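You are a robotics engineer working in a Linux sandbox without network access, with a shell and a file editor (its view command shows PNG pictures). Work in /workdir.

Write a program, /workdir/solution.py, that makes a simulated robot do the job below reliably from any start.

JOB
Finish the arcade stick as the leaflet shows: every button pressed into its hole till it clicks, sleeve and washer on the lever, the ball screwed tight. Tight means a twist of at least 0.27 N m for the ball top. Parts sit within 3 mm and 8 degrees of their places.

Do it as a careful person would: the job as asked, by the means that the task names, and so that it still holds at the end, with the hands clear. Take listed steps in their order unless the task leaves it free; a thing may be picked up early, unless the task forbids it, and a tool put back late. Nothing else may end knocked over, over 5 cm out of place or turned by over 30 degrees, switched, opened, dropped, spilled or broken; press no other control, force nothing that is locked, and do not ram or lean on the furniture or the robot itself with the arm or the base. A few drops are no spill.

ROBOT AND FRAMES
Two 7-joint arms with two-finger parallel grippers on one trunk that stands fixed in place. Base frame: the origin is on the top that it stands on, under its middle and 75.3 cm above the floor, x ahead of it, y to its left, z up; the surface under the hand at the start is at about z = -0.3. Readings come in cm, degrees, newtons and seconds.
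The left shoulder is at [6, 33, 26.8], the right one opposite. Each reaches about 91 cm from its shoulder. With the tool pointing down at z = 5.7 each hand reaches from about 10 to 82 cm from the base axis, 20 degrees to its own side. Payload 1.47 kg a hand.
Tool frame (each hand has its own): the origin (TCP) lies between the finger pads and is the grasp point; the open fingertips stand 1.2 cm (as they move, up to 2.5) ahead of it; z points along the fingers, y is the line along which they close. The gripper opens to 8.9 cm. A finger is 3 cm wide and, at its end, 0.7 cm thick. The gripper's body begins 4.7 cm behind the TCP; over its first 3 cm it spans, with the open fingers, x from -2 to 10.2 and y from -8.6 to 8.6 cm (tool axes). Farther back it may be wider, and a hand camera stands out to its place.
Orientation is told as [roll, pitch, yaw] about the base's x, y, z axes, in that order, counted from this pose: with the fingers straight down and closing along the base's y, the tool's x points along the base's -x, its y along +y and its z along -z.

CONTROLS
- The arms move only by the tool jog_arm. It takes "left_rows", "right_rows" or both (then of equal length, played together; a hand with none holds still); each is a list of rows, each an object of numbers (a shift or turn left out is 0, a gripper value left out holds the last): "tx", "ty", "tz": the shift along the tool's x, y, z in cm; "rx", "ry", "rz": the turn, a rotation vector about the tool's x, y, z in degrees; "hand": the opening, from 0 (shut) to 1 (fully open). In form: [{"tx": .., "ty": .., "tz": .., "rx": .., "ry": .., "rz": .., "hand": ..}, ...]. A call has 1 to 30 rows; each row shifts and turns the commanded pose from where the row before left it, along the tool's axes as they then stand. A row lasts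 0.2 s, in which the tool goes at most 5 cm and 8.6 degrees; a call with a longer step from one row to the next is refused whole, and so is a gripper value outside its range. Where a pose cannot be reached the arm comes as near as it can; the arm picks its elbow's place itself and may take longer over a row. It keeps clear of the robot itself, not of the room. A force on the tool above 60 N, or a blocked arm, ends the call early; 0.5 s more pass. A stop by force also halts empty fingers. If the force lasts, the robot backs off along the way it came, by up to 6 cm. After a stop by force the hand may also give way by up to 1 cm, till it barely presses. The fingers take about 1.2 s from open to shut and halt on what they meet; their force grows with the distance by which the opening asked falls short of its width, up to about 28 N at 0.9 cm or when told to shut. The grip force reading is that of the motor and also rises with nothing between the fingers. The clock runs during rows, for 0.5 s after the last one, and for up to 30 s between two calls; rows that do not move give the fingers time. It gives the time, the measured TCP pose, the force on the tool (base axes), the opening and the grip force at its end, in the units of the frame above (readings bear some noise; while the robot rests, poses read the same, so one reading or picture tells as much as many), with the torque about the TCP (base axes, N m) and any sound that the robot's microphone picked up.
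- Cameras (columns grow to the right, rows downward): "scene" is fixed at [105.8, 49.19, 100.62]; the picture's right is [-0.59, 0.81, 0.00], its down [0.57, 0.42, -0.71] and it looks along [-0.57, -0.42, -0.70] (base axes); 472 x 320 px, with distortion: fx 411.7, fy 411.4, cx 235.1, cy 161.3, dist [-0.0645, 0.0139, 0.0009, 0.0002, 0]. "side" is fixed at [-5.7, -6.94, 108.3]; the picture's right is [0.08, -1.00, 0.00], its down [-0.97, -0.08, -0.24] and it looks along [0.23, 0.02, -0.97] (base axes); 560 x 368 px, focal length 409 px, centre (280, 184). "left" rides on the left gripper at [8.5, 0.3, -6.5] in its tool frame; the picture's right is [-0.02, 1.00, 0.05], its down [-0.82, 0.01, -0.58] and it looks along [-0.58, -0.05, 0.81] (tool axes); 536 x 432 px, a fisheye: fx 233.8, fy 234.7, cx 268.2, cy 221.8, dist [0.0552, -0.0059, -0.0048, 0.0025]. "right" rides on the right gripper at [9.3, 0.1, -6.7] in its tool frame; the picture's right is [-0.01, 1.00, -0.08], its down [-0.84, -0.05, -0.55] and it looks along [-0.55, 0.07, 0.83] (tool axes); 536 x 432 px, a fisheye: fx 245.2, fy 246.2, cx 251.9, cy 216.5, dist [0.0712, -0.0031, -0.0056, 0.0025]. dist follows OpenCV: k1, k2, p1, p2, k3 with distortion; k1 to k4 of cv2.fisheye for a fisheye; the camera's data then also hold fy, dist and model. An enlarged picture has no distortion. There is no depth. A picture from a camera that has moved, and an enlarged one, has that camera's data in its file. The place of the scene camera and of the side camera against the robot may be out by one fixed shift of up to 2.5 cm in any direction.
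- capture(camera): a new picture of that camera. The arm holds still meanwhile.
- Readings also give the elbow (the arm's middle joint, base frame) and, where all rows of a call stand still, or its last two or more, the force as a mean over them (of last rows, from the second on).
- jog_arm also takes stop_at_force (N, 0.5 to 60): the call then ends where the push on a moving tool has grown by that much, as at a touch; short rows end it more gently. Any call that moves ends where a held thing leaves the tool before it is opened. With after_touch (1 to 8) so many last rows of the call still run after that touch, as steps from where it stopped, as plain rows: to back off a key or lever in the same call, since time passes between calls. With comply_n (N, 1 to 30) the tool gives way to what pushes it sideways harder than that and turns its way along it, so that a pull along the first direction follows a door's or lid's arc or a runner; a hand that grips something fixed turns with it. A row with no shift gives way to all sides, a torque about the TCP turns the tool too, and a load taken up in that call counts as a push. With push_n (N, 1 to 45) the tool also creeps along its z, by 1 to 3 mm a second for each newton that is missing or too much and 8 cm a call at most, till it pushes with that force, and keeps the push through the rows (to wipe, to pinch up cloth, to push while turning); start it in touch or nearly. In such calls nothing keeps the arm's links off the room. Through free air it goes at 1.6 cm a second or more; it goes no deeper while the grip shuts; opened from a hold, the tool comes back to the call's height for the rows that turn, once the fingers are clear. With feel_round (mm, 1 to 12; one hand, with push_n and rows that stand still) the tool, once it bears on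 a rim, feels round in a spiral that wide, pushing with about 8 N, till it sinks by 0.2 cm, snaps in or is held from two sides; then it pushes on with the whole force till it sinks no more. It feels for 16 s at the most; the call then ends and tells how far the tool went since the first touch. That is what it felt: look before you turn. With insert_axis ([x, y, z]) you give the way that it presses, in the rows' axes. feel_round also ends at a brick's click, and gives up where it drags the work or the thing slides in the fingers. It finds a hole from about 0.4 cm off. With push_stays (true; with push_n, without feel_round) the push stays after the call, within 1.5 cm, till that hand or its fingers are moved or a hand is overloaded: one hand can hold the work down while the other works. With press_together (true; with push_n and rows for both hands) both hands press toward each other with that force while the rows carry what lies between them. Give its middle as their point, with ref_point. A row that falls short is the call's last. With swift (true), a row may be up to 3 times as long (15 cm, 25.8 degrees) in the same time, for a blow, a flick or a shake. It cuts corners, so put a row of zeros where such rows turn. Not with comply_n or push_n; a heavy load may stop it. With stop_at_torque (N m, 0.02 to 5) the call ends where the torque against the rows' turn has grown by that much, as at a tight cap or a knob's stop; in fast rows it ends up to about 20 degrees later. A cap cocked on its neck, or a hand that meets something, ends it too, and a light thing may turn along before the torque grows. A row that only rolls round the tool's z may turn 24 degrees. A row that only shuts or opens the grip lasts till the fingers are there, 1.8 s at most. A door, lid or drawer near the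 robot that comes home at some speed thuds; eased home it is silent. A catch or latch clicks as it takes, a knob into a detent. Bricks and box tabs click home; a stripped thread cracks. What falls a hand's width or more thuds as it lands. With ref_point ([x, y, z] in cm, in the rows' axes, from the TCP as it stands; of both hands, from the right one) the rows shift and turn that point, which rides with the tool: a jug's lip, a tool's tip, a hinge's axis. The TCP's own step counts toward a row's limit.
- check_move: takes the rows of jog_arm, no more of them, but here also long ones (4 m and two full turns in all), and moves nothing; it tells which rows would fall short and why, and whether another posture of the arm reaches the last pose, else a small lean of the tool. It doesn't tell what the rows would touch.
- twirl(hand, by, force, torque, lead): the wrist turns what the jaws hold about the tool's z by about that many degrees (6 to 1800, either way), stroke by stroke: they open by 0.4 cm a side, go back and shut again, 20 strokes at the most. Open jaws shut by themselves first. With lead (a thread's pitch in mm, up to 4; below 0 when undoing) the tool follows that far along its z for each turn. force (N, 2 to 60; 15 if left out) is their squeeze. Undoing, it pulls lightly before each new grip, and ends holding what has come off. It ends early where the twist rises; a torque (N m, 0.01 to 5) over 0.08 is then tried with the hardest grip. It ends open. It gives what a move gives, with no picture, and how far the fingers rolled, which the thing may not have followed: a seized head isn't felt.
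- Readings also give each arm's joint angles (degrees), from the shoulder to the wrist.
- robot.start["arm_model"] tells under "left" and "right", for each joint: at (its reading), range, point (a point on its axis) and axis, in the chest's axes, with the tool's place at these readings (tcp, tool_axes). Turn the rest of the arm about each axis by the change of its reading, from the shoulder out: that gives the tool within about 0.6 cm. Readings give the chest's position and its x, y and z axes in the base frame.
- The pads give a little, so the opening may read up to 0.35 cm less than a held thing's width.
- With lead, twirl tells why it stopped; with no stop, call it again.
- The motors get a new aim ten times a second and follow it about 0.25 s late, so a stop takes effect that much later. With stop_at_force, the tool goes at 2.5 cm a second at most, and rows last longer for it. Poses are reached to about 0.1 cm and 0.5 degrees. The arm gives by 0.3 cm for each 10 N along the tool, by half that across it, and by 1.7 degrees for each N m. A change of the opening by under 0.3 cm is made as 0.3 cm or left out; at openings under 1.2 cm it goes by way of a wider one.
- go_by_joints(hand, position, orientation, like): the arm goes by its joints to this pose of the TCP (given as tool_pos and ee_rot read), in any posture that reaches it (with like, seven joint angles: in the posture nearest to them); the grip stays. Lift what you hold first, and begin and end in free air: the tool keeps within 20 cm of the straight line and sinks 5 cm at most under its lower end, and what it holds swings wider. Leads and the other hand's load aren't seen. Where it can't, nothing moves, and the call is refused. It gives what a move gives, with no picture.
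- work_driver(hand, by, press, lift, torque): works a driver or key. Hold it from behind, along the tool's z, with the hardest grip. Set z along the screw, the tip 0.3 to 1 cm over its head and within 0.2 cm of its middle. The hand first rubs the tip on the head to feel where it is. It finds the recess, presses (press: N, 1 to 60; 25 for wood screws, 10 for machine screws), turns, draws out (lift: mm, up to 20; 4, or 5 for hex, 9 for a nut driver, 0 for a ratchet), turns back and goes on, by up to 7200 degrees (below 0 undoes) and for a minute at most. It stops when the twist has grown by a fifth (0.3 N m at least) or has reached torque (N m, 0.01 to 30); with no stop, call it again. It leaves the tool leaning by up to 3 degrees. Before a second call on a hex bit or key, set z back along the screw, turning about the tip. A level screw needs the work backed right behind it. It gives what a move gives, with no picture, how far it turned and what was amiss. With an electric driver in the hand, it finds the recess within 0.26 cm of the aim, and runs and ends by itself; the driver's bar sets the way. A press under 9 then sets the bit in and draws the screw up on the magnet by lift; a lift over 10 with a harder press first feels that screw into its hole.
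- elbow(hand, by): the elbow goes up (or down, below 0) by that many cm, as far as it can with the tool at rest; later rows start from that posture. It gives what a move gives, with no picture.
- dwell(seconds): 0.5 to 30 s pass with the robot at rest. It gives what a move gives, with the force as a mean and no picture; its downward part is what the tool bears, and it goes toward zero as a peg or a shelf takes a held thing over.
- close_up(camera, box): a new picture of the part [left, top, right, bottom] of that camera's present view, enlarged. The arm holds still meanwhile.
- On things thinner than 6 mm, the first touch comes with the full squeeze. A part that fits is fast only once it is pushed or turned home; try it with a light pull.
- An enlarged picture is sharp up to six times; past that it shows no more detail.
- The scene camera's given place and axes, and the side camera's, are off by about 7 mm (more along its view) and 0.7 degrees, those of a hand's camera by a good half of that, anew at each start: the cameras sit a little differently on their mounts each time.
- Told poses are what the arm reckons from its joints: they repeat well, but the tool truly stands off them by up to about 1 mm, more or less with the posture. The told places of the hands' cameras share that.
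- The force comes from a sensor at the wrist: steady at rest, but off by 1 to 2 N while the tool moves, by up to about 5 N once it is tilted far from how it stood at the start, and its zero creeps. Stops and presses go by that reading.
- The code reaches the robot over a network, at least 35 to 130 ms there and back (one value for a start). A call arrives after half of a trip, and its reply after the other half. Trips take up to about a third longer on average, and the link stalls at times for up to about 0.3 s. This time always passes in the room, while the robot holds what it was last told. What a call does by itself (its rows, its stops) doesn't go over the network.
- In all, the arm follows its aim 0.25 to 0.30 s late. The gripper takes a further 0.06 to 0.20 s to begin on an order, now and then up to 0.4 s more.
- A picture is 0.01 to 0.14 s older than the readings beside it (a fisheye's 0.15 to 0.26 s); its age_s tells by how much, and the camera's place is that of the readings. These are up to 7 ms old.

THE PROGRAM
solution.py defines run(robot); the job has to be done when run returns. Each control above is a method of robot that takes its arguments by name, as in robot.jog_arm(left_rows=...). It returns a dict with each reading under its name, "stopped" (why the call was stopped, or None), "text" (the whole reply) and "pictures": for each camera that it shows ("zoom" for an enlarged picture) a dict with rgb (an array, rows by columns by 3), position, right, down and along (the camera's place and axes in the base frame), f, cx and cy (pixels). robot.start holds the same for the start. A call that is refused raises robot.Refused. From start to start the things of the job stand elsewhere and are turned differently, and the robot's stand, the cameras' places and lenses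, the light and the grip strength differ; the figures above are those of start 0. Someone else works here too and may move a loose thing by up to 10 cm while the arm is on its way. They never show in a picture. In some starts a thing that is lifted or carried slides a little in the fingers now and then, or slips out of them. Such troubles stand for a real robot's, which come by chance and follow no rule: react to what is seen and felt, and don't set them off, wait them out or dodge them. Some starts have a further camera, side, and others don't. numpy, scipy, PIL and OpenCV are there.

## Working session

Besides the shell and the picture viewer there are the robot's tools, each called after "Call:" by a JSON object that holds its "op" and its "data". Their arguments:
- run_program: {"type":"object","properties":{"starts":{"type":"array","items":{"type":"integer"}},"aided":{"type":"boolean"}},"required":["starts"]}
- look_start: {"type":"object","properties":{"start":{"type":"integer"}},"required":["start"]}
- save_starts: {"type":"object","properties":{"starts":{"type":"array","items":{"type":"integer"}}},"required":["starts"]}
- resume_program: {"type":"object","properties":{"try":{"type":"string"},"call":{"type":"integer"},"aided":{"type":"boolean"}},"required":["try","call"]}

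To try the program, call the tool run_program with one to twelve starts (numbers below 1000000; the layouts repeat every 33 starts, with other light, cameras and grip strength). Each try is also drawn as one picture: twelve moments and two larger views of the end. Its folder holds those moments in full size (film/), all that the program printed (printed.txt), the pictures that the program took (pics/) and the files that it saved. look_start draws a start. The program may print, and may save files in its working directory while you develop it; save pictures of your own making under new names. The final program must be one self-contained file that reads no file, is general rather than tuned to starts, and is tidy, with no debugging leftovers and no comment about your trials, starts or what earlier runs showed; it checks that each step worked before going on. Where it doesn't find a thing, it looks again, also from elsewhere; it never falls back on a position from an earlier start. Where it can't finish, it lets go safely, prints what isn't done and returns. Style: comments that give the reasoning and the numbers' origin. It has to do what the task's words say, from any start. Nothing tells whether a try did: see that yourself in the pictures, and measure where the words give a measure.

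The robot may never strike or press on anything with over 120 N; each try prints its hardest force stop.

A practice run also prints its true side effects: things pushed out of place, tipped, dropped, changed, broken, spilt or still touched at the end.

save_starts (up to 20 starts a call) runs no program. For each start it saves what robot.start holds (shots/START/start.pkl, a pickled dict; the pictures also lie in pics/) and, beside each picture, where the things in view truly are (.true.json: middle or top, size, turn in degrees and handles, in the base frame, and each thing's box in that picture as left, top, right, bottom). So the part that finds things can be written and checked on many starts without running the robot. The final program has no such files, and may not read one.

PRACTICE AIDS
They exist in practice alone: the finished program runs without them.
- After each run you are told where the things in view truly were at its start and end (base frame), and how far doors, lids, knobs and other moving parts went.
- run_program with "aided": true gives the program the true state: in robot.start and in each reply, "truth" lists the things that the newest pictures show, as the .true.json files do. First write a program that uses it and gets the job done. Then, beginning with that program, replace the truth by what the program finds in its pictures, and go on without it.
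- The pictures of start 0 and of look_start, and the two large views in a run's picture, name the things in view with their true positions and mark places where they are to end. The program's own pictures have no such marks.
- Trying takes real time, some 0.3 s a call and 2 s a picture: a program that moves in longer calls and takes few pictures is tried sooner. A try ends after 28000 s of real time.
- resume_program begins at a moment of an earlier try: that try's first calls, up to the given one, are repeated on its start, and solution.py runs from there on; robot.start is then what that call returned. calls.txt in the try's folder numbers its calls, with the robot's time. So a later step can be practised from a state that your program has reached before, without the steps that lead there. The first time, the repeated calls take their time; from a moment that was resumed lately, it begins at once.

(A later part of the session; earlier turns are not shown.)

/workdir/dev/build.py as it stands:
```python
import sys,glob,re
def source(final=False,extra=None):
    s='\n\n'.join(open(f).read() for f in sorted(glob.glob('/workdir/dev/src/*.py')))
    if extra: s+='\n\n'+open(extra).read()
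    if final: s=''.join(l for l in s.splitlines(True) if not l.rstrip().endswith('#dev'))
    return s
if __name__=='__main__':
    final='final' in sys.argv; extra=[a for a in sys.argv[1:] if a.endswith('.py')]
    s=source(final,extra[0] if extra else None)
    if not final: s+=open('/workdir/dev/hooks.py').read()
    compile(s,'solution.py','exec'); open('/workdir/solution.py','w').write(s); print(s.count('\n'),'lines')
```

```bash
cd /workdir/dev; cat src/i_survey.py
```

```text
# ------------------------------------------------------------------------------------ looking

KIT = {'small button': 4, 'large button': 8, 'sleeve': 1, 'washer': 1, 'ball': 1}
# Where each hand's camera stands to see its half of the bench.  Places count from the case, away
# from the robot and to the hand's side: (eye, what it looks at, heading of the picture's width).
# Calibration needs the differing headings and leans.
STATIONS = [((-16, 6), (-6, 2), 0), ((-12, 22), (-3, 12), 90), ((0, 31), (0, 21), 270),
            ((20, 25), (17, 23), 180), ((21, 7), (10, 3), 180)]
# From close by, rightly posed outlines score 0.65 to 0.95 and wrong ones under 0.45.  From far off
# the two ranges meet, so a part that scores under SURE_FIT there gets a closer look.
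GOOD_FIT, SURE_FIT = 0.5, 0.62


class Bench:
    """What is known of the bench, and the looking that finds it out."""

    def __init__(self, robot):
        readings = dict(robot.start, clicks=0)
        self.robot = robot
        self.arms = [Arm(robot, name, readings) for name in ('left', 'right')]
        self.room, self.case = Room(self.arms), Case()
        self.mat = self.leaflet = self.shapes = self.colours = None
        self.far_views = []  # those of the case that the cameras were calibrated on

    @property
    def parts(self):
        return [thing for thing in self.room.things if isinstance(thing, Part)]

    @property
    def missing(self):
        """The shapes of which some part is neither in its seat nor known to lie somewhere."""
        known = [part.shape.name for part in self.parts + self.case.fitted]
        return [self.shapes[name] for name, count in KIT.items() if known.count(name) < count]

    def look(self, arm, place=None, radius=None):
        """A picture from where the hand is: whole, or enlarged round a place."""
        picture = None
        if place is not None:
            camera = Camera(arm)
            rim = circle(0, radius, 12)[0]
            pixels = camera.project(place + np.vstack([rim, 2.5 * unit(rim) @ camera.rows]))
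            pixels = np.clip(pixels, 0, camera.size).astype(int)
            low, high = pixels.min(axis=0), pixels.max(axis=0)
            if min(high - low) > 12:
                box = [*low.tolist(), *high.tolist()]
                picture = self.robot.close_up(camera=arm.name, box=box)['pictures']['zoom']
        if picture is None:
            picture = self.robot.capture(camera=arm.name)['pictures'][arm.name]
        return View(arm, picture, np.vstack([each.balls() for each in self.arms]))

    def stand(self, arm, *view):
        """Points the arm's camera, with the other arm out of the way."""
        self.room.make_way(arm)
        return self.point_camera(arm, *view)

    def point_camera(self, arm, eye, target, width=None, shift=np.zeros(3)):
        """Brings the camera to eye, or as near as it can, looking at target; False if it can't.

        The picture's width gets the given heading, and there is room for a shift from there.
        """
        out, headings = across(eye - arm.shoulder, UP), np.arange(0, 360, 15.0)
        for give in range(0, 26, 5):
            place = eye + unit(out) * (np.clip(norm(out), 22 + give, 76 - give) - norm(out))
            place[2] = max(eye[2], min(eye[2] + give, 47))
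            axes = axes_from(target - place, heading(headings)) @ axes_from(arm.gaze, heading(90)).T
            position, free = place - axes @ arm.eye, True
            # During a shift, the robot lets the elbow swivel by some 12 degrees.
            for end, swivel in ((position + shift, -12), (position + shift, 12), (position, 0)):
                joints, slack = arm.inverse(end, axes, swivel * shift.any())
                free = free & (slack > 12) & (self.room.gap(arm, joints) > 2)
            if width is None:
                effort = np.abs(joints - arm.joints).max(axis=1)
            else:
                effort = angle(heading(headings), heading(width))
            if free.any():
                self.room.travel(arm, joints[free][effort[free].argmin()])
                return True
        return False

    def tiles(self, arm, middles):
        """Enlarged pictures of those patches of the table that the camera sees steeply."""
        camera = Camera(arm)
        mask = camera.open_pixels(arm.balls())
        return [self.look(arm, middle, 13.5) for middle in middles
                if angle(camera.eye - middle, UP) < 39 and sample(mask, camera.project(middle)) > 0]

    def nearest_arm(self, place):
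        return min(self.arms, key=lambda arm: abs(norm(across(place - arm.shoulder, UP)) - 40))

    def find_case(self, first=()):
        """Looks down from high up, from one place after another, till the case shows."""
        for x, y in (*first, (45, 0), (45, 25), (45, -25), (65, 0), (25, 0), (25, 55), (25, -55)):
            below = np.array([x, y, 0.0])
            arm = self.nearest_arm(below)
            if self.stand(arm, below + 55 * UP, below):
                view = self.look(arm)
                if self.case.search([view], view.eye, (50, 50)):
                    return arm
        raise Trouble('the case is not in sight')

    def glance(self):
        """Looks for the leaflet from where the hands get with their shoulders still."""
        for play, x, ahead in ((0, 40, -20), (0, 25, 25), (20, 45, -10), (40, 45, 10)):
            eye, pairs = np.array([x, 0, 58.0]), []
            for arm in self.arms:
                arm.sweep = arm.sweep + (-play, play)
            for arm in sorted(self.arms, key=lambda arm: abs(arm.joints[0] - 45)):
                shifts = 6 * np.array([heading(-45.0 * arm.side), heading(45.0 * arm.side)])
                if not pairs and self.stand(arm, eye, eye + (ahead, 0, -48), 90, shifts[0]):
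                    views, first = [self.look(arm)], arm.position
                    for shift in shifts:
                        arm.glide(first + shift)
                        views.append(self.look(arm))
                    pairs = list(itertools.combinations(views, 2))
            with contextlib.suppress(Trouble):
                return Leaflet(standing_points(pairs, 0), 0, self.room.random)
        raise Trouble('the leaflet is not in sight')

    def tour(self, twist):
        """Takes both cameras round the stations; returns stereo pairs and enlarged views."""
        middle = self.case.middle * (1, 1, 0)
        outward = angle_about(UP, heading(0), middle) + twist
        frame = turn(outward * UP)[:, :2]
        middles = [middle + frame @ (a, b) for a in (-20, 0, 20) for b in (-33, -11, 11, 33)]
        pairs, views = [], []
        for arm in self.arms:
            for count, (*places, width) in enumerate(STATIONS):
                eye, target = middle + np.multiply(places, (1, arm.side)) @ frame.T
                shift = 8 * heading(outward + 45 + 90 * count)
                if self.stand(arm, eye - shift / 2 + 48 * UP, target, outward + width, shift):
                    first = self.look(arm)
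                    if first.shows(self.case.at(HOLES)).mean() > 0.7:
                        views.append(self.look(arm, self.case.middle, 14.5))
                    arm.glide(arm.position + shift)
                    pairs.append((first, self.look(arm)))
                    views += self.tiles(arm, middles)
        return pairs, views

    def get_ready(self):
        """Lifts and opens the hands, and finds out how far the shoulders may turn."""
        for arm in self.arms:
            arm.glide(np.append(arm.position[:2], max(arm.position[2], HEADROOM + 11)))
            if arm.opening < FULL_OPENING - 1:
                arm.set_opening(FULL_OPENING)
        leaflet = self.glance()
        self.room.free_shoulders(leaflet, 2.5)  # a glance may be that far off
        leaflet.half += 1
        self.room.things = [leaflet]

    def survey(self, twist):
        """Finds the case, the mat, the leaflet and the parts, and calibrates the cameras."""
        self.find_case()
        pairs, views = self.tour(twist)
        self.understand(pairs, views)
        self.comb(views, twist)

    def understand(self, pairs, views):
        room, case = self.room, self.case
        of_case = [view for view in views if view.shows(case.at(HOLES)).mean() > 0.5]
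        if len({view.arm for view in of_case}) < 2:
            raise Trouble('the case did not show to both cameras')
        score = case.fit(of_case, (1.2, 1, 0.6, 0.3, 0.15, 0.1), (2, 2, 1, 5, 0.05), self.arms)
        _log('calibrated', len(of_case), score, case.middle, case.scale, *[a.lens_fix for a in self.arms])  #dev
        if score < GOOD_FIT:
            raise Trouble('the views of the case do not agree')
        wide = [view for pair in pairs for view in pair]
        for view in wide + views:
            view.correct(view.arm.lens_fix)
        room.table = case.foot - MAT_THICKNESS * case.scale
        cloud = standing_points(pairs, room.table)
        self.mat, self.leaflet = Mat(wide + views, case), Leaflet(cloud, room.table, room.random)
        self.colours = self.leaflet.read_colours(views)
        self.shapes, self.far_views = kit_shapes(case.scale), of_case
        room.free_shoulders(self.leaflet, 0)
        room.things, room.clutter = [], None
        room.add_clutter(cloud[room.distance(cloud) > 1.7])
        for thing in (self.mat, case, self.leaflet):
            room.add(thing)
        self.collect(views, case.middle, 52, SURE_FIT)

    def in_sight(self, place, eyes):
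        """For each eye, whether neither the case nor the leaflet hides the place."""
        lines = place + np.arange(2, 30)[:, None] * unit(eyes - place)[..., None, :]
        gaps = [thing.solids()[0].distance(lines) for thing in (self.case, self.leaflet)]
        return np.min(gaps, axis=(0, -1)) > 0.3

    def views_of(self, views, place):
        """Up to eight of the sharpest views that have a free sight of the place."""
        views = [view for view in views if view.shows(circle(place, 1.5, 8)[0]).mean() > 0.7
                 and self.in_sight(place, view.eye)]
        return sorted(views, key=lambda view: -view.detail(place))[:8]

    def levels(self, place):
        """The heights that something at this place may rest on."""
        on_case, on_mat = self.case.inset(place), self.mat.inset(place)
        choices = ((self.case.middle[2], on_case > -1),
                   (self.room.table, on_case < 1 and on_mat < 1),
                   (self.case.foot, on_case < 1 and on_mat > -1.5))
        return [level for level, possible in choices if possible]

    def settle(self, part):
        """Puts a part that is nearly upright, or nearly on a level, exactly so."""
        if part.shape.two_way and part.tilt > 90:
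            part.axis = -part.axis
        if part.tilt < 7:
            part.axis = UP
        lowest = part.middle[2] - part.shape.depth(part.axis)
        over = min((lowest - level for level in self.levels(part.middle)), key=abs)
        # An upright button has nothing else to stand on; other parts may lean, or sit on pegs.
        if over < (0.8 if part.shape.kind == 'button' and part.tilt < 7 else 0.35):
            part.middle = part.middle - over * UP

    def best_pose(self, spot, shape, effort):
        """The best-fitting pose of a shape at a spot: upright, at effort 1 lying, at 2 any."""
        levels = self.levels(spot.place)
        if shape.kind == 'washer' or effort == 2:  # it comes on a peg; others may lean on things
            levels = [*levels, *(max(levels) + np.array([0.55, 1.15]))]
        if effort == 0 or shape.kind == 'ball':
            axes = directions([0], 10)
        elif effort == 1:
            axes = directions([LYING[shape.kind]], 10)
        else:
            axes = directions(np.arange(0, 91 if shape.two_way else 181, 15), 15)
        parts = [Part(shape, spot.place + shape.depth(axis) * UP, axis) for axis in axes]
        # A sleeve on its side isn't round, so its spot may lie beside it.
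        half = (1.8, 1.8) if effort and shape.kind == 'sleeve' else (1, 1)
        shifts = [grid((level - spot.place[2]) * UP, np.eye(3), half, 0.2) for level in levels]
        guesses = spot.guesses(parts, shifts, 1 + 2 * effort)
        return max(guesses, key=lambda part: part.fit(spot.views, (0.3, 0.2, 0.15)))

    def is_taken(self, place, margin):
        """Whether a known part lies within the margin of that place, as seen from above."""
        return any(norm(across(place - part.middle, UP)) < part.shape.radius + margin
                   for part in self.parts + self.case.fitted)

    def find_spots(self, views, middle, half):
        """The round things in a square that are no known part, clearest first."""
        found, rises = [], np.array([0.6, 1.3, 2.0, 2.8])
        for level, on_case in ((self.room.table, False), (self.case.middle[2] - 0.5, True)):
            centre, size = (self.case.middle, 15) if on_case and half > 15 else (middle, half)
            places, scores = round_spots(views, centre, (size, size), level + rises)
            found += [(score, place) for place, score in zip(places, scores)
                      if (self.case.inset(place) > 0) == on_case and not self.is_taken(place, 0.5)
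                      and self.leaflet.solids()[0].distance(place) > 0.2]
        found = [(self.views_of(views, place), place, score)
                 for score, place in sorted(found, key=lambda spot: -spot[0])[:110]]
        return [Spot(*spot) for spot in found if len(spot[0]) > 1]

    def find_parts(self, spots, sure):
        """Adds the missing parts that are surely at the spots; gives the other fits, best first."""
        doubtful = []
        for effort in range(3):
            fits, free = [], [spot for spot in spots if not self.is_taken(spot.place, 0.5)]
            for rank, spot in enumerate(free[:(100, 100, 25)[effort]]):
                # Only the sleeve is faint enough to be among the weak spots.
                rivals = [self.best_pose(spot, shape, effort) for shape in self.missing
                          if shape.kind == 'sleeve' or rank < (50, 30, 20)[effort]]
                scores = sorted([0] + [part.score for part in rivals])
                fits += [(part, spot, part.score - scores[-2])
                         for part in rivals if part.score > 0.38]
            for part, spot, lead in sorted(fits, key=lambda fit: -fit[0].score):
                if part.shape not in self.missing or self.is_taken(part.middle, 0.3):
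                    continue
                part.colour = part.seen_colour(spot.views)
                if self.is_hole(part, spot.views):
                    continue
                if part.score < sure or lead < 0.05:
                    doubtful.append(part)
                    _log('   not', effort, part.shape.name, part.middle, part.tilt, part.score)  #dev
                    continue
                if part.shape.kind == 'ball':
                    part.find_thread(spot.views)
                self.settle(part)
                self.room.add(part)
                _log('found', effort, part.shape.name, part.middle, part.tilt, part.score, round(lead, 2), part.colour.round())  #dev
        return sorted(doubtful, key=lambda part: -part.score)

    def is_hole(self, part, views):
        """A hole, or the lever, has a part's outline; but unlike a button it is dark and grey."""
        holes = self.case.at(np.vstack([HOLES, LEVER]))
        if norm(across(holes - part.middle, UP)).min() > 2 or part.shape.kind == 'washer':
            return False
        ring = circle(np.append(part.middle[:2], self.case.middle[2]), part.shape.radius + 0.25, 24)
        panel = median_colour(views, [ring[0]] * len(views), 0.5)  # buttons may cover half of it
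        colour = part.seen_colour(views)
        # Against the panel, holes are up to 0.7 as bright and 0.06 off its grey.  Green buttons in
        # shadow are hardly brighter than it but 0.25 off, and white ones about twice as bright.
        return (colour.max() < 1.2 * panel.max()
                and norm(across(colour, unit(panel))) < 0.08 * norm(panel))

    def collect(self, views, middle, half, sure):
        """Finds the missing parts in a square, with a closer look at up to six doubtful ones."""
        spots, visited = self.find_spots(views, middle, half), []
        doubtful = self.find_parts(spots, sure)
        # The other small round things on the mat are its pegs, 1.3 cm high.
        pegs = [np.append(spot.place[:2], self.case.foot + 1.3) for spot in spots
                if spot.roundness > 20 and not self.is_taken(spot.place, 1.3)
                and self.mat.inset(spot.place) > 1.5 and self.case.inset(spot.place) < -1.5]
        self.room.add_clutter(np.reshape(pegs, (-1, 3)))
        for guess in doubtful:
            place = guess.middle
            new = all(norm(place - other) > 3 for other in visited) and len(visited) < 6
            if new and guess.shape in self.missing and not self.is_taken(place, 0.3):
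                visited.append(place)
                _log('CLOSER', guess.shape.name, guess.middle, guess.score)  #dev
                near = [self.look(arm, place, 5) for arm in self.go_round(place, 23, 0)]
                self.find_parts(self.find_spots(near, place, 3), GOOD_FIT + 0.05)

    def go_round(self, place, height, twist):
        """Brings a camera to three sides of a place, that high over it; yields its arm at each."""
        arm = self.nearest_arm(place)
        for way in heading(twist + np.array([0, 120, 240])):
            if self.stand(arm, place + 12 * way + height * UP, place):
                yield arm

    def comb(self, views, twist):
        """While parts are missing, searches up to six patches that these views show poorly."""
        middle = np.append(self.mat.middle[:2], self.room.table + 1.5)
        places = grid(middle, self.mat.axes, self.mat.half + 16, 4).reshape(-1, 3)
        places = places[np.minimum(-self.case.inset(places), self.leaflet.distance(places)) > 1]
        if self.missing:
            places = places[[len(self.views_of(views, place)) < 3 for place in places]]
        for _ in range(6):
            if not (self.missing and len(places)):
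                break
            # The kit is laid out on the mat, so the farther off it, the less likely a place is.
            together = norm(places[:, None] - places) < 12
            best = np.argmax(together @ np.exp(np.minimum(self.mat.inset(places), 0) / 6))
            middle, places = places[best], places[~together[best]]
            _log('COMB', middle, [shape.name for shape in self.missing])  #dev
            near = [self.look(arm, middle, 13.5) for arm in self.go_round(middle, 35, twist)]
            self.collect(near, middle, 15, SURE_FIT)

    def search(self, lost):
        """Looks for a part that isn't where it was thought: close by, then farther out."""
        near = np.append(lost.middle[:2], self.room.table)
        for half, twist in ((15, 0), (32, 60)):
            middles = [near] if half < 20 else grid(near, np.eye(3), (20, 20), 20).reshape(-1, 3)
            views = [self.tiles(arm, middles) for arm in self.go_round(near, 20 + half, twist)]
            self.collect(sum(views, []), near, half, SURE_FIT)
            if lost.shape not in self.missing:
                break

    def take_stock(self, twist):
        """Finds the case and all loose parts afresh, and is stricter about them than before."""
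        self.find_case()
        views = self.tour(twist)[1]
        self.case.fit([view for view in views if view.shows(self.case.at(HOLES)).mean() > 0.5],
                      (1, 0.6, 0.3, 0.15), (2, 2, 0.05, 5, 1e-6))
        self.room.things = [self.mat, self.case, self.leaflet]
        self.collect(views, self.case.middle, 52, SURE_FIT + 0.05)
        self.comb(views, twist)

    def recalibrate(self, views, panel):
        """Refines the cameras' mounts by near views of the case and its panel's felt height."""
        rise = panel - self.case.middle[2]
        for thing in self.room.things:
            thing.middle = thing.middle + rise * UP
        self.room.table += rise
        doubts = 1, 1, 1e-4, 2, 0.02
        self.case.fit(self.far_views + views, (0.6, 0.3, 0.15, 0.1), doubts, self.arms)
        _log('recalibrated', rise, self.case.middle, 100 * self.case.scale, *[a.lens_fix for a in self.arms])  #dev
```

```bash
cd /workdir/dev; python3 build.py; du -sh ../runs; df -h /workdir | tail -1
```

```text
2468 lines
14G	../runs
/dev/vda        252G   16G   66G  19% /
```

Call:
{"op": "run_program", "data": {"starts": [4026,4029,4030,4032,4034,4035,4037,4040,4041,4042,4051,4057]}}

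```text
start 4026: the program ran to its end; ended at 1069 s after 636 calls; force stops 0; side effects: none; picture: runs/033_start4026/film.png
truly, at the start (base frame, cm): arcade stick case middle [32.8, -3.0, 4.6], turned -78.0 degrees; shaft sleeve middle [23.5, -34.8, 1.8], turned 27.0 degrees; dust washer middle [44.5, -24.7, 1.9], turned -92.0 degrees; large red pushbutton middle [50.5, 29.9, 1.0], turned 127.0 degrees; large yellow pushbutton middle [30.4, -20.2, 2.0], turned 62.0 degrees; large green pushbutton middle [13.0, -11.1, 1.0], turned 99.0 degrees; large blue pushbutton middle [44.7, -16.6, 2.0], turned -43.0 degrees; large blue pushbutton middle [46.3, 36.4, 1.0], turned -44.0 degrees; large red pushbutton middle [34.6, -35.6, 2.0], turned -144.0 degrees; large yellow pushbutton middle [13.5, -22.2, 1.0], turned -4.0 degrees; large green pushbutton middle [41.7, 23.6, 2.0], turned 140.0 degrees; small white pushbutton middle [19.5, 28.1, 2.0], turned -47.0 degrees; small orange pushbutton middle [33.0, -23.5, 2.0], turned 57.0 degrees; small orange pushbutton middle [51.7, -36.1, 1.0], turned 12.0 degrees; small white pushbutton middle [24.7, 23.0, 2.0], turned -45.0 degrees; ball top middle [33.0, 21.4, 2.3], turned 146.0 degrees
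truly, at the end (base frame, cm): arcade stick case middle [32.9, -3.1, 4.6], turned -78.0 degrees; shaft sleeve middle [29.9, 4.5, 6.3], turned -62.0 degrees; dust washer middle [30.0, 4.5, 5.3], turned -71.0 degrees; large red pushbutton middle [31.9, -1.9, 4.6], turned 87.0 degrees; large yellow pushbutton middle [30.9, -9.4, 4.6], turned 59.0 degrees; large green pushbutton middle [31.1, -13.0, 4.6], turned 140.0 degrees; large blue pushbutton middle [28.1, -2.7, 4.6], turned -11.0 degrees; large blue pushbutton middle [34.8, -12.3, 4.6], turned -27.0 degrees; large red pushbutton middle [30.2, -5.8, 4.6], turned -75.0 degrees; large yellow pushbutton middle [33.9, -5.1, 4.6], turned -48.0 degrees; large green pushbutton middle [34.6, -8.6, 4.6], turned -152.0 degrees; small white pushbutton middle [38.4, -0.6, 4.6], turned -176.0 degrees; small orange pushbutton middle [39.1, -4.0, 4.6], turned 27.0 degrees; small orange pushbutton middle [39.8, -7.6, 4.6], turned 32.0 degrees; small white pushbutton middle [40.5, -11.1, 4.6], turned -35.0 degrees; ball top middle [30.0, 4.5, 9.1], turned -159.0 degrees
The arcade stick is finished.

start 4029: the program ran to its end; ended at 1480 s after 978 calls; force stops 0; side effects: none; picture: runs/033_start4029/film.png
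truly, at the start (base frame, cm): arcade stick case middle [53.3, 5.7, 3.8], turned 94.0 degrees; shaft sleeve middle [68.1, 36.7, 1.1], turned 82.0 degrees; dust washer middle [43.2, 28.0, 1.3], turned -99.0 degrees; large red pushbutton middle [53.4, 28.2, 1.3], turned 57.0 degrees; large yellow pushbutton middle [40.0, -26.4, 0.4], turned -167.0 degrees; large green pushbutton middle [46.0, -23.2, 1.3], turned 138.0 degrees; large blue pushbutton middle [70.0, 2.9, 1.3], turned 56.0 degrees; large blue pushbutton middle [58.2, 39.0, 1.3], turned -144.0 degrees; large red pushbutton middle [68.2, 32.2, 1.3], turned -24.0 degrees; large yellow pushbutton middle [69.7, -15.8, 1.3], turned -83.0 degrees; large green pushbutton middle [51.9, -29.6, 0.4], turned -148.0 degrees; small white pushbutton middle [54.5, -11.6, 1.3], turned 97.0 degrees; small orange pushbutton middle [50.0, 24.8, 1.3], turned 146.0 degrees; small orange pushbutton middle [71.7, 17.0, 0.4], turned -138.0 degrees; small white pushbutton middle [47.2, -13.2, 1.3], turned -13.0 degrees; ball top middle [50.7, 41.7, 0.7], turned 86.0 degrees
truly, at the end (base frame, cm): arcade stick case middle [53.3, 5.8, 3.8], turned 94.0 degrees; shaft sleeve middle [55.1, -1.9, 5.5], turned 150.0 degrees; dust washer middle [55.2, -1.9, 4.5], turned -56.0 degrees; large red pushbutton middle [54.1, 4.5, 3.9], turned 77.0 degrees; large yellow pushbutton middle [56.0, 11.6, 3.9], turned -78.0 degrees; large green pushbutton middle [52.3, 11.4, 3.9], turned -164.0 degrees; large blue pushbutton middle [57.8, 4.7, 3.9], turned 47.0 degrees; large blue pushbutton middle [52.7, 14.9, 3.9], turned -149.0 degrees; large red pushbutton middle [56.3, 8.1, 3.9], turned -80.0 degrees; large yellow pushbutton middle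 [52.6, 7.8, 3.9], turned -66.0 degrees; large green pushbutton middle [56.4, 15.2, 3.9], turned -179.0 degrees; small white pushbutton middle [47.6, 4.1, 3.9], turned -160.0 degrees; small orange pushbutton middle [47.4, 7.5, 3.9], turned 61.0 degrees; small orange pushbutton middle [47.2, 11.0, 3.9], turned -99.0 degrees; small white pushbutton middle [47.0, 14.6, 3.9], turned 6.0 degrees; ball top middle [55.1, -2.0, 8.3], turned 166.0 degrees
The arcade stick is finished.

start 4030: the program ran to its end; ended at 1046 s after 648 calls; force stops 0; side effects: none; picture: runs/033_start4030/film.png
truly, at the start (base frame, cm): arcade stick case middle [46.2, -5.3, 4.0], turned 75.0 degrees; shaft sleeve middle [63.6, 3.0, 1.3], turned -53.0 degrees; dust washer middle [42.3, 18.8, 1.5], turned 94.0 degrees; large red pushbutton middle [38.2, -40.0, 0.6], turned 70.0 degrees; large yellow pushbutton middle [23.4, -36.2, 0.6], turned -48.0 degrees; large green pushbutton middle [44.9, -36.4, 1.5], turned -108.0 degrees; large blue pushbutton middle [58.9, -5.9, 1.5], turned 20.0 degrees; large blue pushbutton middle [67.5, 19.7, 1.5], turned -101.0 degrees; large red pushbutton middle [57.3, -22.8, 1.5], turned 48.0 degrees; large yellow pushbutton middle [36.7, 31.3, 0.6], turned -76.0 degrees; large green pushbutton middle [49.6, 16.3, 1.5], turned -141.0 degrees; small white pushbutton middle [39.4, -30.5, 1.5], turned -30.0 degrees; small orange pushbutton middle [52.3, 10.6, 1.5], turned -130.0 degrees; small orange pushbutton middle [71.6, 9.4, 0.6], turned -47.0 degrees; small white pushbutton middle [25.4, -26.6, 0.6], turned 155.0 degrees; ball top middle [68.2, 4.9, 0.8], turned -87.0 degrees
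truly, at the end (base frame, cm): arcade stick case middle [46.2, -5.3, 4.0], turned 74.0 degrees; shaft sleeve middle [45.4, -13.3, 5.8], turned -87.0 degrees; dust washer middle [45.5, -13.3, 4.7], turned 128.0 degrees; large red pushbutton middle [49.8, -4.1, 4.1], turned 110.0 degrees; large yellow pushbutton middle [46.2, -3.1, 4.1], turned -1.0 degrees; large green pushbutton middle [47.1, 0.3, 4.1], turned -119.0 degrees; large blue pushbutton middle [48.6, 3.6, 4.1], turned -60.0 degrees; large blue pushbutton middle [50.2, -7.8, 4.1], turned -171.0 degrees; large red pushbutton middle [46.5, -6.8, 4.1], turned 108.0 degrees; large yellow pushbutton middle [50.7, -0.7, 4.1], turned -156.0 degrees; large green pushbutton middle [52.2, 2.6, 4.1], turned -160.0 degrees; small white pushbutton middle [40.3, -5.1, 4.1], turned 8.0 degrees; small orange pushbutton middle [42.1, 1.7, 4.1], turned -119.0 degrees; small orange pushbutton middle [41.2, -1.7, 4.1], turned -38.0 degrees; small white pushbutton middle [43.1, 5.1, 4.1], turned 144.0 degrees; ball top middle [45.4, -13.3, 8.5], turned 14.0 degrees
The arcade stick is finished.

start 4032: the program ran to its end; ended at 982 s after 619 calls; force stops 0; side effects: none; picture: runs/033_start4032/film.png
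truly, at the start (base frame, cm): arcade stick case middle [51.9, -3.7, 4.4], turned 92.0 degrees; shaft sleeve middle [69.2, 3.4, 1.7], turned -18.0 degrees; dust washer middle [46.3, 21.9, 1.9], turned 71.0 degrees; large red pushbutton middle [62.2, -38.1, 1.0], turned -160.0 degrees; large yellow pushbutton middle [31.0, -25.9, 1.0], turned -82.0 degrees; large green pushbutton middle [72.5, -17.9, 1.0], turned 68.0 degrees; large blue pushbutton middle [62.7, 17.6, 1.9], turned -24.0 degrees; large blue pushbutton middle [40.6, -36.2, 1.0], turned -159.0 degrees; large red pushbutton middle [64.6, -11.2, 1.9], turned 164.0 degrees; large yellow pushbutton middle [66.0, -3.3, 1.9], turned 10.0 degrees; large green pushbutton middle [42.1, 15.3, 1.9], turned 76.0 degrees; small white pushbutton middle [39.3, -5.2, 1.9], turned 158.0 degrees; small orange pushbutton middle [55.3, 19.9, 1.9], turned -57.0 degrees; small orange pushbutton middle [70.0, 19.5, 1.9], turned -154.0 degrees; small white pushbutton middle [62.5, -29.7, 1.9], turned 6.0 degrees; ball top middle [48.3, -21.7, 2.2], turned -62.0 degrees
truly, at the end (base frame, cm): arcade stick case middle [51.7, -3.9, 4.4], turned 90.0 degrees; shaft sleeve middle [53.0, -11.8, 6.1], turned 49.0 degrees; dust washer middle [53.0, -11.7, 5.1], turned 112.0 degrees; large red pushbutton middle [54.8, -1.8, 4.5], turned -132.0 degrees; large yellow pushbutton middle [54.8, 1.7, 4.5], turned -52.0 degrees; large green pushbutton middle [55.4, 5.3, 4.5], turned 65.0 degrees; large blue pushbutton middle [51.7, 5.3, 4.5], turned -28.0 degrees; large blue pushbutton middle [56.2, -5.2, 4.5], turned -82.0 degrees; large red pushbutton middle [52.4, -5.2, 4.5], turned -91.0 degrees; large yellow pushbutton middle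 [51.1, -1.8, 4.5], turned -53.0 degrees; large green pushbutton middle [51.1, 1.8, 4.5], turned 68.0 degrees; small white pushbutton middle [46.0, 5.3, 4.5], turned 89.0 degrees; small orange pushbutton middle [45.9, -1.8, 4.5], turned -37.0 degrees; small orange pushbutton middle [45.9, 1.8, 4.5], turned -123.0 degrees; small white pushbutton middle [45.9, -5.2, 4.5], turned 69.0 degrees; ball top middle [53.0, -11.7, 8.8], turned 93.0 degrees
The arcade stick is finished.

start 4034: the program ran to its end; ended at 1148 s after 660 calls; force stops 0; side effects: none; picture: runs/033_start4034/film.png
truly, at the start (base frame, cm): arcade stick case middle [42.2, -24.6, 4.3], turned 59.0 degrees; shaft sleeve middle [67.0, -22.7, 0.5], turned 22.0 degrees; dust washer middle [47.0, 0.0, 1.6], turned 80.0 degrees; large red pushbutton middle [32.8, -61.4, 0.9], turned 132.0 degrees; large yellow pushbutton middle [46.3, -49.6, 1.7], turned -140.0 degrees; large green pushbutton middle [15.2, -38.8, 0.7], turned 149.0 degrees; large blue pushbutton middle [59.8, -10.2, 1.7], turned 34.0 degrees; large blue pushbutton middle [29.4, -50.4, 1.7], turned -116.0 degrees; large red pushbutton middle [48.5, -5.8, 1.7], turned -178.0 degrees; large yellow pushbutton middle [73.3, -11.6, 0.7], turned 26.0 degrees; large green pushbutton middle [15.1, -49.6, 1.1], turned 169.0 degrees; small white pushbutton middle [55.4, -14.3, 1.7], turned 20.0 degrees; small orange pushbutton middle [31.0, -35.4, 1.7], turned -168.0 degrees; small orange pushbutton middle [46.0, 13.3, 0.6], turned -116.0 degrees; small white pushbutton middle [53.3, -30.1, 1.7], turned 150.0 degrees; ball top middle [60.9, -27.0, 2.0], turned 36.0 degrees
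truly, at the end (base frame, cm): arcade stick case middle [42.2, -24.5, 4.3], turned 58.0 degrees; shaft sleeve middle [39.1, -32.0, 6.0], turned 126.0 degrees; dust washer middle [39.1, -32.0, 4.9], turned 96.0 degrees; large red pushbutton middle [46.1, -24.3, 4.3], turned 170.0 degrees; large yellow pushbutton middle [42.8, -22.3, 4.3], turned -162.0 degrees; large green pushbutton middle [50.4, -18.5, 4.3], turned 83.0 degrees; large blue pushbutton middle [45.4, -28.0, 4.3], turned 95.0 degrees; large blue pushbutton middle [47.1, -16.5, 4.3], turned -45.0 degrees; large red pushbutton middle [42.2, -26.0, 4.3], turned -127.0 degrees; large yellow pushbutton middle [48.0, -21.3, 4.3], turned -6.0 degrees; large green pushbutton middle [44.7, -19.3, 4.3], turned -151.0 degrees; small white pushbutton middle [36.5, -22.5, 4.3], turned -49.0 degrees; small orange pushbutton middle [40.3, -16.5, 4.3], turned -178.0 degrees; small orange pushbutton middle [38.4, -19.6, 4.3], turned -168.0 degrees; small white pushbutton middle [42.2, -13.5, 4.3], turned 71.0 degrees; ball top middle [39.2, -31.9, 8.7], turned -111.0 degrees
The arcade stick is finished.

start 4035: the program ran to its end; ended at 984 s after 624 calls; force stops 0; side effects: none; picture: runs/033_start4035/film.png
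truly, at the start (base frame, cm): arcade stick case middle [48.8, 7.6, 3.9], turned 66.0 degrees; shaft sleeve middle [42.2, 35.0, 1.2], turned 65.0 degrees; dust washer middle [44.0, 30.3, 1.3], turned -89.0 degrees; large red pushbutton middle [63.1, 8.3, 1.4], turned -6.0 degrees; large yellow pushbutton middle [58.9, 31.2, 1.4], turned 64.0 degrees; large green pushbutton middle [69.6, 13.3, 0.4], turned -111.0 degrees; large blue pushbutton middle [65.0, 18.1, 1.4], turned -73.0 degrees; large blue pushbutton middle [33.7, -27.6, 0.4], turned -117.0 degrees; large red pushbutton middle [48.8, 27.9, 1.4], turned 70.0 degrees; large yellow pushbutton middle [37.1, 20.4, 1.4], turned -93.0 degrees; large green pushbutton middle [54.6, -14.2, 1.4], turned 90.0 degrees; small white pushbutton middle [58.0, 36.2, 1.4], turned -145.0 degrees; small orange pushbutton middle [50.1, -19.6, 1.4], turned -25.0 degrees; small orange pushbutton middle [62.1, 20.9, 1.4], turned -25.0 degrees; small white pushbutton middle [25.3, -18.4, 0.4], turned -174.0 degrees; ball top middle [49.4, -25.9, 1.7], turned 136.0 degrees
truly, at the end (base frame, cm): arcade stick case middle [48.8, 7.5, 3.9], turned 66.0 degrees; shaft sleeve middle [46.8, -0.2, 5.6], turned 154.0 degrees; dust washer middle [46.8, -0.2, 4.6], turned -76.0 degrees; large red pushbutton middle [52.6, 8.1, 4.0], turned -58.0 degrees; large yellow pushbutton middle [54.0, 11.3, 4.0], turned 12.0 degrees; large green pushbutton middle [50.6, 12.9, 4.0], turned 168.0 degrees; large blue pushbutton middle [52.6, 15.8, 4.0], turned -75.0 degrees; large blue pushbutton middle [52.4, 4.4, 4.0], turned 175.0 degrees; large red pushbutton middle [49.0, 6.0, 4.0], turned 49.0 degrees; large yellow pushbutton middle [49.2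, 9.6, 4.0], turned -101.0 degrees; large green pushbutton middle [56.0, 14.3, 4.0], turned 139.0 degrees; small white pushbutton middle [43.1, 8.6, 4.0], turned -128.0 degrees; small orange pushbutton middle [44.5, 11.8, 4.0], turned -27.0 degrees; small orange pushbutton middle [45.9, 15.0, 4.0], turned -74.0 degrees; small white pushbutton middle [47.4, 18.2, 4.0], turned -104.0 degrees; ball top middle [46.8, -0.2, 8.3], turned -79.0 degrees
The arcade stick is finished.

start 4037: the program ran to its end; ended at 996 s after 640 calls; force stops 0; side effects: none; picture: runs/033_start4037/film.png
truly, at the start (base frame, cm): arcade stick case middle [51.7, 5.0, 3.9], turned 84.0 degrees; shaft sleeve middle [56.4, 27.2, 1.3], turned -62.0 degrees; dust washer middle [45.1, 25.6, 1.4], turned 97.0 degrees; large red pushbutton middle [64.4, -21.0, 1.4], turned 28.0 degrees; large yellow pushbutton middle [40.6, 18.3, 1.4], turned 95.0 degrees; large green pushbutton middle [72.3, 13.5, 0.5], turned 168.0 degrees; large blue pushbutton middle [60.2, 23.9, 1.4], turned 168.0 degrees; large blue pushbutton middle [53.5, -28.1, 1.4], turned 125.0 degrees; large red pushbutton middle [40.0, 8.4, 1.4], turned -117.0 degrees; large yellow pushbutton middle [63.1, -11.2, 1.4], turned -113.0 degrees; large green pushbutton middle [72.3, -6.1, 0.5], turned 50.0 degrees; small white pushbutton middle [42.8, -22.9, 1.4], turned 78.0 degrees; small orange pushbutton middle [50.2, 21.6, 1.4], turned 175.0 degrees; small orange pushbutton middle [61.3, 34.6, 1.4], turned -47.0 degrees; small white pushbutton middle [38.9, -10.7, 1.4], turned 75.0 degrees; ball top middle [75.3, 21.7, 0.8], turned -151.0 degrees
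truly, at the end (base frame, cm): arcade stick case middle [51.7, 5.0, 3.9], turned 83.0 degrees; shaft sleeve middle [52.1, -2.8, 5.6], turned -41.0 degrees; dust washer middle [52.2, -2.8, 4.6], turned 69.0 degrees; large red pushbutton middle [52.3, 3.6, 4.0], turned 99.0 degrees; large yellow pushbutton middle [55.4, 10.1, 4.0], turned 84.0 degrees; large green pushbutton middle [56.3, 13.5, 4.0], turned 76.0 degrees; large blue pushbutton middle [55.9, 3.2, 4.0], turned 127.0 degrees; large blue pushbutton middle [52.7, 13.9, 4.0], turned 168.0 degrees; large red pushbutton middle [55.0, 6.7, 4.0], turned -148.0 degrees; large yellow pushbutton middle [51.4, 7.1, 4.0], turned -80.0 degrees; large green pushbutton middle [51.8, 10.6, 4.0], turned 89.0 degrees; small white pushbutton middle [46.0, 4.4, 4.0], turned 88.0 degrees; small orange pushbutton middle [46.4, 7.7, 4.0], turned 151.0 degrees; small orange pushbutton middle [46.8, 11.1, 4.0], turned -131.0 degrees; small white pushbutton middle [47.2, 14.6, 4.0], turned 19.0 degrees; ball top middle [52.1, -2.7, 8.2], turned -89.0 degrees
The arcade stick is finished.

start 4040: the program ran to its end; ended at 960 s after 611 calls; force stops 0; side effects: none; picture: runs/033_start4040/film.png
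truly, at the start (base frame, cm): arcade stick case middle [41.9, -20.3, 3.8], turned 131.0 degrees; shaft sleeve middle [69.1, -9.9, 1.2], turned 136.0 degrees; dust washer middle [50.2, 3.5, 1.3], turned 58.0 degrees; large red pushbutton middle [46.8, -49.8, 0.4], turned -48.0 degrees; large yellow pushbutton middle [59.9, 5.3, 1.3], turned -116.0 degrees; large green pushbutton middle [18.5, -44.0, 0.4], turned 91.0 degrees; large blue pushbutton middle [58.6, -25.3, 1.3], turned -5.0 degrees; large blue pushbutton middle [23.0, -37.8, 1.3], turned -165.0 degrees; large red pushbutton middle [48.6, -4.3, 1.3], turned -25.0 degrees; large yellow pushbutton middle [54.2, -2.5, 1.3], turned 151.0 degrees; large green pushbutton middle [26.0, -24.3, 1.3], turned 104.0 degrees; small white pushbutton middle [61.1, -11.4, 1.3], turned 66.0 degrees; small orange pushbutton middle [24.3, -28.8, 1.3], turned 22.0 degrees; small orange pushbutton middle [70.8, -14.6, 0.4], turned -7.0 degrees; small white pushbutton middle [40.2, -49.8, 1.3], turned -165.0 degrees; ball top middle [31.3, -49.6, 1.6], turned 56.0 degrees
truly, at the end (base frame, cm): arcade stick case middle [42.0, -20.3, 3.8], turned 131.0 degrees; shaft sleeve middle [48.0, -25.2, 5.4], turned -146.0 degrees; dust washer middle [47.9, -25.3, 4.4], turned 19.0 degrees; large red pushbutton middle [43.4, -20.8, 3.9], turned 130.0 degrees; large yellow pushbutton middle [40.2, -19.1, 3.9], turned -95.0 degrees; large green pushbutton middle [38.8, -11.2, 3.9], turned 124.0 degrees; large blue pushbutton middle [36.0, -13.6, 3.9], turned -6.0 degrees; large blue pushbutton middle [46.1, -18.4, 3.9], turned -107.0 degrees; large red pushbutton middle [42.9, -16.7, 3.9], turned -35.0 degrees; large yellow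 pushbutton middle [40.7, -14.1, 3.9], turned 160.0 degrees; large green pushbutton middle [37.9, -16.5, 3.9], turned 64.0 degrees; small white pushbutton middle [38.6, -25.0, 3.9], turned 115.0 degrees; small orange pushbutton middle [36.4, -22.5, 3.9], turned -19.0 degrees; small orange pushbutton middle [34.1, -19.9, 3.9], turned 3.0 degrees; small white pushbutton middle [31.8, -17.3, 3.9], turned -156.0 degrees; ball top middle [48.0, -25.2, 8.1], turned 156.0 degrees
The arcade stick is finished.

start 4041: the program ran to its end; ended at 1084 s after 643 calls; force stops 0; side effects: none; picture: runs/033_start4041/film.png
truly, at the start (base frame, cm): arcade stick case middle [56.2, 6.3, 4.5], turned 89.0 degrees; shaft sleeve middle [51.2, 31.3, 1.8], turned 120.0 degrees; dust washer middle [44.6, 29.1, 2.0], turned -89.0 degrees; large red pushbutton middle [59.5, 23.9, 2.0], turned -98.0 degrees; large yellow pushbutton middle [49.2, -16.9, 2.0], turned -130.0 degrees; large green pushbutton middle [72.4, -7.8, 2.0], turned -106.0 degrees; large blue pushbutton middle [63.8, -20.8, 2.0], turned -154.0 degrees; large blue pushbutton middle [70.2, 18.0, 2.0], turned 50.0 degrees; large red pushbutton middle [72.4, -2.0, 2.0], turned -159.0 degrees; large yellow pushbutton middle [48.7, 43.1, 1.1], turned -73.0 degrees; large green pushbutton middle [57.3, -13.4, 2.0], turned 57.0 degrees; small white pushbutton middle [63.9, 28.1, 2.0], turned 61.0 degrees; small orange pushbutton middle [40.1, -23.3, 1.1], turned 172.0 degrees; small orange pushbutton middle [74.0, 30.7, 1.1], turned 57.0 degrees; small white pushbutton middle [52.6, -24.0, 2.0], turned -46.0 degrees; ball top middle [70.2, -20.6, 2.3], turned 24.0 degrees
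truly, at the end (base frame, cm): arcade stick case middle [56.0, 6.1, 4.5], turned 87.0 degrees; shaft sleeve middle [57.0, -1.6, 6.1], turned -179.0 degrees; dust washer middle [56.9, -1.6, 5.1], turned -40.0 degrees; large red pushbutton middle [59.2, 8.0, 4.5], turned -60.0 degrees; large yellow pushbutton middle [55.5, 8.2, 4.5], turned -158.0 degrees; large green pushbutton middle [55.7, 11.6, 4.5], turned -61.0 degrees; large blue pushbutton middle [60.3, 4.6, 4.5], turned -81.0 degrees; large blue pushbutton middle [56.4, 15.1, 4.5], turned -1.0 degrees; large red pushbutton middle [56.7, 4.8, 4.5], turned -62.0 degrees; large yellow pushbutton middle [59.3, 11.5, 4.5], turned -120.0 degrees; large green pushbutton middle [60.0, 14.9, 4.5], turned 100.0 degrees; small white pushbutton middle [50.3, 5.0, 4.5], turned 18.0 degrees; small orange pushbutton middle [50.6, 11.8, 4.5], turned 147.0 degrees; small orange pushbutton middle [50.5, 8.4, 4.5], turned 28.0 degrees; small white pushbutton middle [50.8, 15.3, 4.5], turned -24.0 degrees; ball top middle [57.0, -1.6, 8.8], turned 157.0 degrees
The arcade stick is finished.

start 4042: the program ran to its end; ended at 1084 s after 636 calls; force stops 0; side effects: none; picture: runs/033_start4042/film.png
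truly, at the start (base frame, cm): arcade stick case middle [33.2, -15.6, 4.2], turned -85.0 degrees; shaft sleeve middle [45.3, -18.1, 1.6], turned -5.0 degrees; dust washer middle [44.0, -38.7, 1.7], turned -103.0 degrees; large red pushbutton middle [31.9, -34.2, 1.8], turned -141.0 degrees; large blue pushbutton middle [42.2, -45.5, 1.8], turned 123.0 degrees; large red pushbutton middle [20.9, -19.6, 1.8], turned 8.0 degrees; large yellow pushbutton middle [48.0, 12.3, 0.9], turned 79.0 degrees; large yellow pushbutton middle [47.9, -49.9, 0.9], turned -93.0 degrees; large blue pushbutton middle [17.2, -13.0, 1.8], turned -130.0 degrees; large green pushbutton middle [42.2, 5.4, 1.8], turned -116.0 degrees; large green pushbutton middle [47.9, 17.5, 0.9], turned -157.0 degrees; small orange pushbutton middle [22.8, 13.4, 1.8], turned 53.0 degrees; small white pushbutton middle [17.7, 4.1, 1.8], turned 43.0 degrees; small white pushbutton middle [36.8, -38.2, 1.8], turned -153.0 degrees; small orange pushbutton middle [23.4, -52.3, 0.9], turned 95.0 degrees; ball top middle [17.9, -5.6, 2.1], turned 92.0 degrees
truly, at the end (base frame, cm): arcade stick case middle [33.3, -15.6, 4.2], turned -85.0 degrees; shaft sleeve middle [31.3, -8.1, 5.9], turned -73.0 degrees; dust washer middle [31.3, -8.1, 4.9], turned -22.0 degrees; large red pushbutton middle [32.4, -14.3, 4.3], turned -132.0 degrees; large blue pushbutton middle [34.0, -17.6, 4.3], turned -107.0 degrees; large red pushbutton middle [34.3, -21.0, 4.3], turned 90.0 degrees; large yellow pushbutton middle [34.0, -24.5, 4.3], turned 113.0 degrees; large yellow pushbutton middle [28.8, -14.6, 4.3], turned -47.0 degrees; large blue pushbutton middle [30.4, -17.9, 4.3], turned -81.0 degrees; large green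 pushbutton middle [30.6, -21.3, 4.3], turned -128.0 degrees; large green pushbutton middle [30.4, -24.8, 4.3], turned 123.0 degrees; small orange pushbutton middle [39.5, -24.1, 4.3], turned 45.0 degrees; small white pushbutton middle [39.0, -17.2, 4.3], turned 25.0 degrees; small white pushbutton middle [39.3, -20.6, 4.3], turned -44.0 degrees; small orange pushbutton middle [38.7, -13.8, 4.3], turned -90.0 degrees; ball top middle [31.4, -8.1, 8.5], turned 23.0 degrees
The arcade stick is finished.

start 4051: the program ran to its end; ended at 1583 s after 853 calls; force stops 0; side effects: none; picture: runs/033_start4051/film.png
truly, at the start (base frame, cm): arcade stick case middle [50.8, 8.9, 4.5], turned 104.0 degrees; shaft sleeve middle [59.1, 39.5, 1.8], turned 91.0 degrees; dust washer middle [40.7, 31.8, 1.9], turned 87.0 degrees; large red pushbutton middle [75.3, -12.7, 1.0], turned -122.0 degrees; large yellow pushbutton middle [58.5, -16.3, 2.0], turned 158.0 degrees; large green pushbutton middle [50.3, -20.0, 2.0], turned 75.0 degrees; large blue pushbutton middle [61.4, 31.5, 2.0], turned 79.0 degrees; large blue pushbutton middle [74.6, -0.2, 1.0], turned -60.0 degrees; large red pushbutton middle [63.4, 11.1, 2.0], turned 138.0 degrees; large yellow pushbutton middle [31.8, 36.0, 1.0], turned 172.0 degrees; large green pushbutton middle [68.0, -1.3, 2.0], turned -123.0 degrees; small white pushbutton middle [47.9, -7.7, 2.0], turned 57.0 degrees; small orange pushbutton middle [54.8, 27.9, 2.0], turned -143.0 degrees; small orange pushbutton middle [71.0, 38.5, 1.0], turned 40.0 degrees; small white pushbutton middle [41.7, -21.6, 2.0], turned 12.0 degrees; ball top middle [75.7, 29.7, 1.3], turned -50.0 degrees
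truly, at the end (base frame, cm): arcade stick case middle [50.8, 8.9, 4.5], turned 104.0 degrees; shaft sleeve middle [53.9, 1.5, 6.2], turned 100.0 degrees; dust washer middle [54.0, 1.5, 5.2], turned 87.0 degrees; large red pushbutton middle [53.4, 11.7, 4.6], turned -140.0 degrees; large yellow pushbutton middle [49.7, 10.8, 4.6], turned 180.0 degrees; large green pushbutton middle [52.2, 18.8, 4.6], turned 59.0 degrees; large blue pushbutton middle [55.5, 8.7, 4.6], turned 48.0 degrees; large blue pushbutton middle [48.6, 17.9, 4.6], turned -21.0 degrees; large red pushbutton middle [51.8, 7.8, 4.6], turned -91.0 degrees; large yellow pushbutton middle [52.5, 15.2, 4.6], turned 143.0 degrees; large green pushbutton middle [48.9, 14.3, 4.6], turned -125.0 degrees; small white pushbutton middle [43.0, 16.5, 4.6], turned 99.0 degrees; small orange pushbutton middle [44.6, 9.6, 4.6], turned 117.0 degrees; small orange pushbutton middle [43.8, 13.1, 4.6], turned -42.0 degrees; small white pushbutton middle [45.5, 6.2, 4.6], turned -30.0 degrees; ball top middle [54.0, 1.5, 9.0], turned 119.0 degrees
The arcade stick is finished.

start 4057: the program ran to its end; ended at 1110 s after 669 calls; force stops 0; side effects: none; picture: runs/033_start4057/film.png
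truly, at the start (base frame, cm): arcade stick case middle [51.7, 25.2, 4.2], turned 122.0 degrees; shaft sleeve middle [45.5, 10.7, 1.4], turned -45.0 degrees; dust washer middle [30.6, 40.4, 1.5], turned 103.0 degrees; large red pushbutton middle [55.1, -9.3, 1.6], turned -139.0 degrees; large yellow pushbutton middle [45.1, 46.8, 1.6], turned -18.0 degrees; large green pushbutton middle [60.5, 36.1, 1.6], turned -146.0 degrees; large blue pushbutton middle [52.9, 43.8, 1.6], turned -147.0 degrees; large blue pushbutton middle [69.6, 3.1, 1.6], turned -17.0 degrees; large red pushbutton middle [54.7, -2.4, 1.6], turned -28.0 degrees; large yellow pushbutton middle [48.3, 61.6, 1.6], turned -114.0 degrees; large green pushbutton middle [62.7, 8.2, 1.6], turned -51.0 degrees; small white pushbutton middle [51.4, 1.6, 1.6], turned -165.0 degrees; small orange pushbutton middle [39.2, 41.9, 1.6], turned -141.0 degrees; small orange pushbutton middle [60.8, 46.6, 0.6], turned -37.0 degrees; small white pushbutton middle [70.5, -1.6, 1.6], turned 55.0 degrees; ball top middle [53.9, 58.1, 0.9], turned 46.0 degrees
truly, at the end (base frame, cm): arcade stick case middle [51.0, 25.3, 4.2], turned 120.0 degrees; shaft sleeve middle [56.2, 18.9, 6.0], turned 15.0 degrees; dust washer middle [56.3, 19.0, 4.9], turned 107.0 degrees; large red pushbutton middle [52.7, 28.8, 4.3], turned -69.0 degrees; large yellow pushbutton middle [50.9, 32.0, 4.3], turned -14.0 degrees; large green pushbutton middle [47.5, 30.0, 4.3], turned 157.0 degrees; large blue pushbutton middle [46.2, 33.5, 4.3], turned -127.0 degrees; large blue pushbutton middle [55.7, 26.4, 4.3], turned -175.0 degrees; large red pushbutton middle [52.3, 24.5, 4.3], turned -7.0 degrees; large yellow pushbutton middle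 [49.4, 26.9, 4.3], turned -73.0 degrees; large green pushbutton middle [49.6, 35.4, 4.3], turned -105.0 degrees; small white pushbutton middle [46.5, 21.1, 4.3], turned -162.0 degrees; small orange pushbutton middle [42.9, 27.4, 4.3], turned -119.0 degrees; small orange pushbutton middle [44.7, 24.2, 4.3], turned -84.0 degrees; small white pushbutton middle [41.1, 30.5, 4.3], turned 55.0 degrees; ball top middle [56.2, 18.9, 8.8], turned 114.0 degrees
The arcade stick is finished.
```

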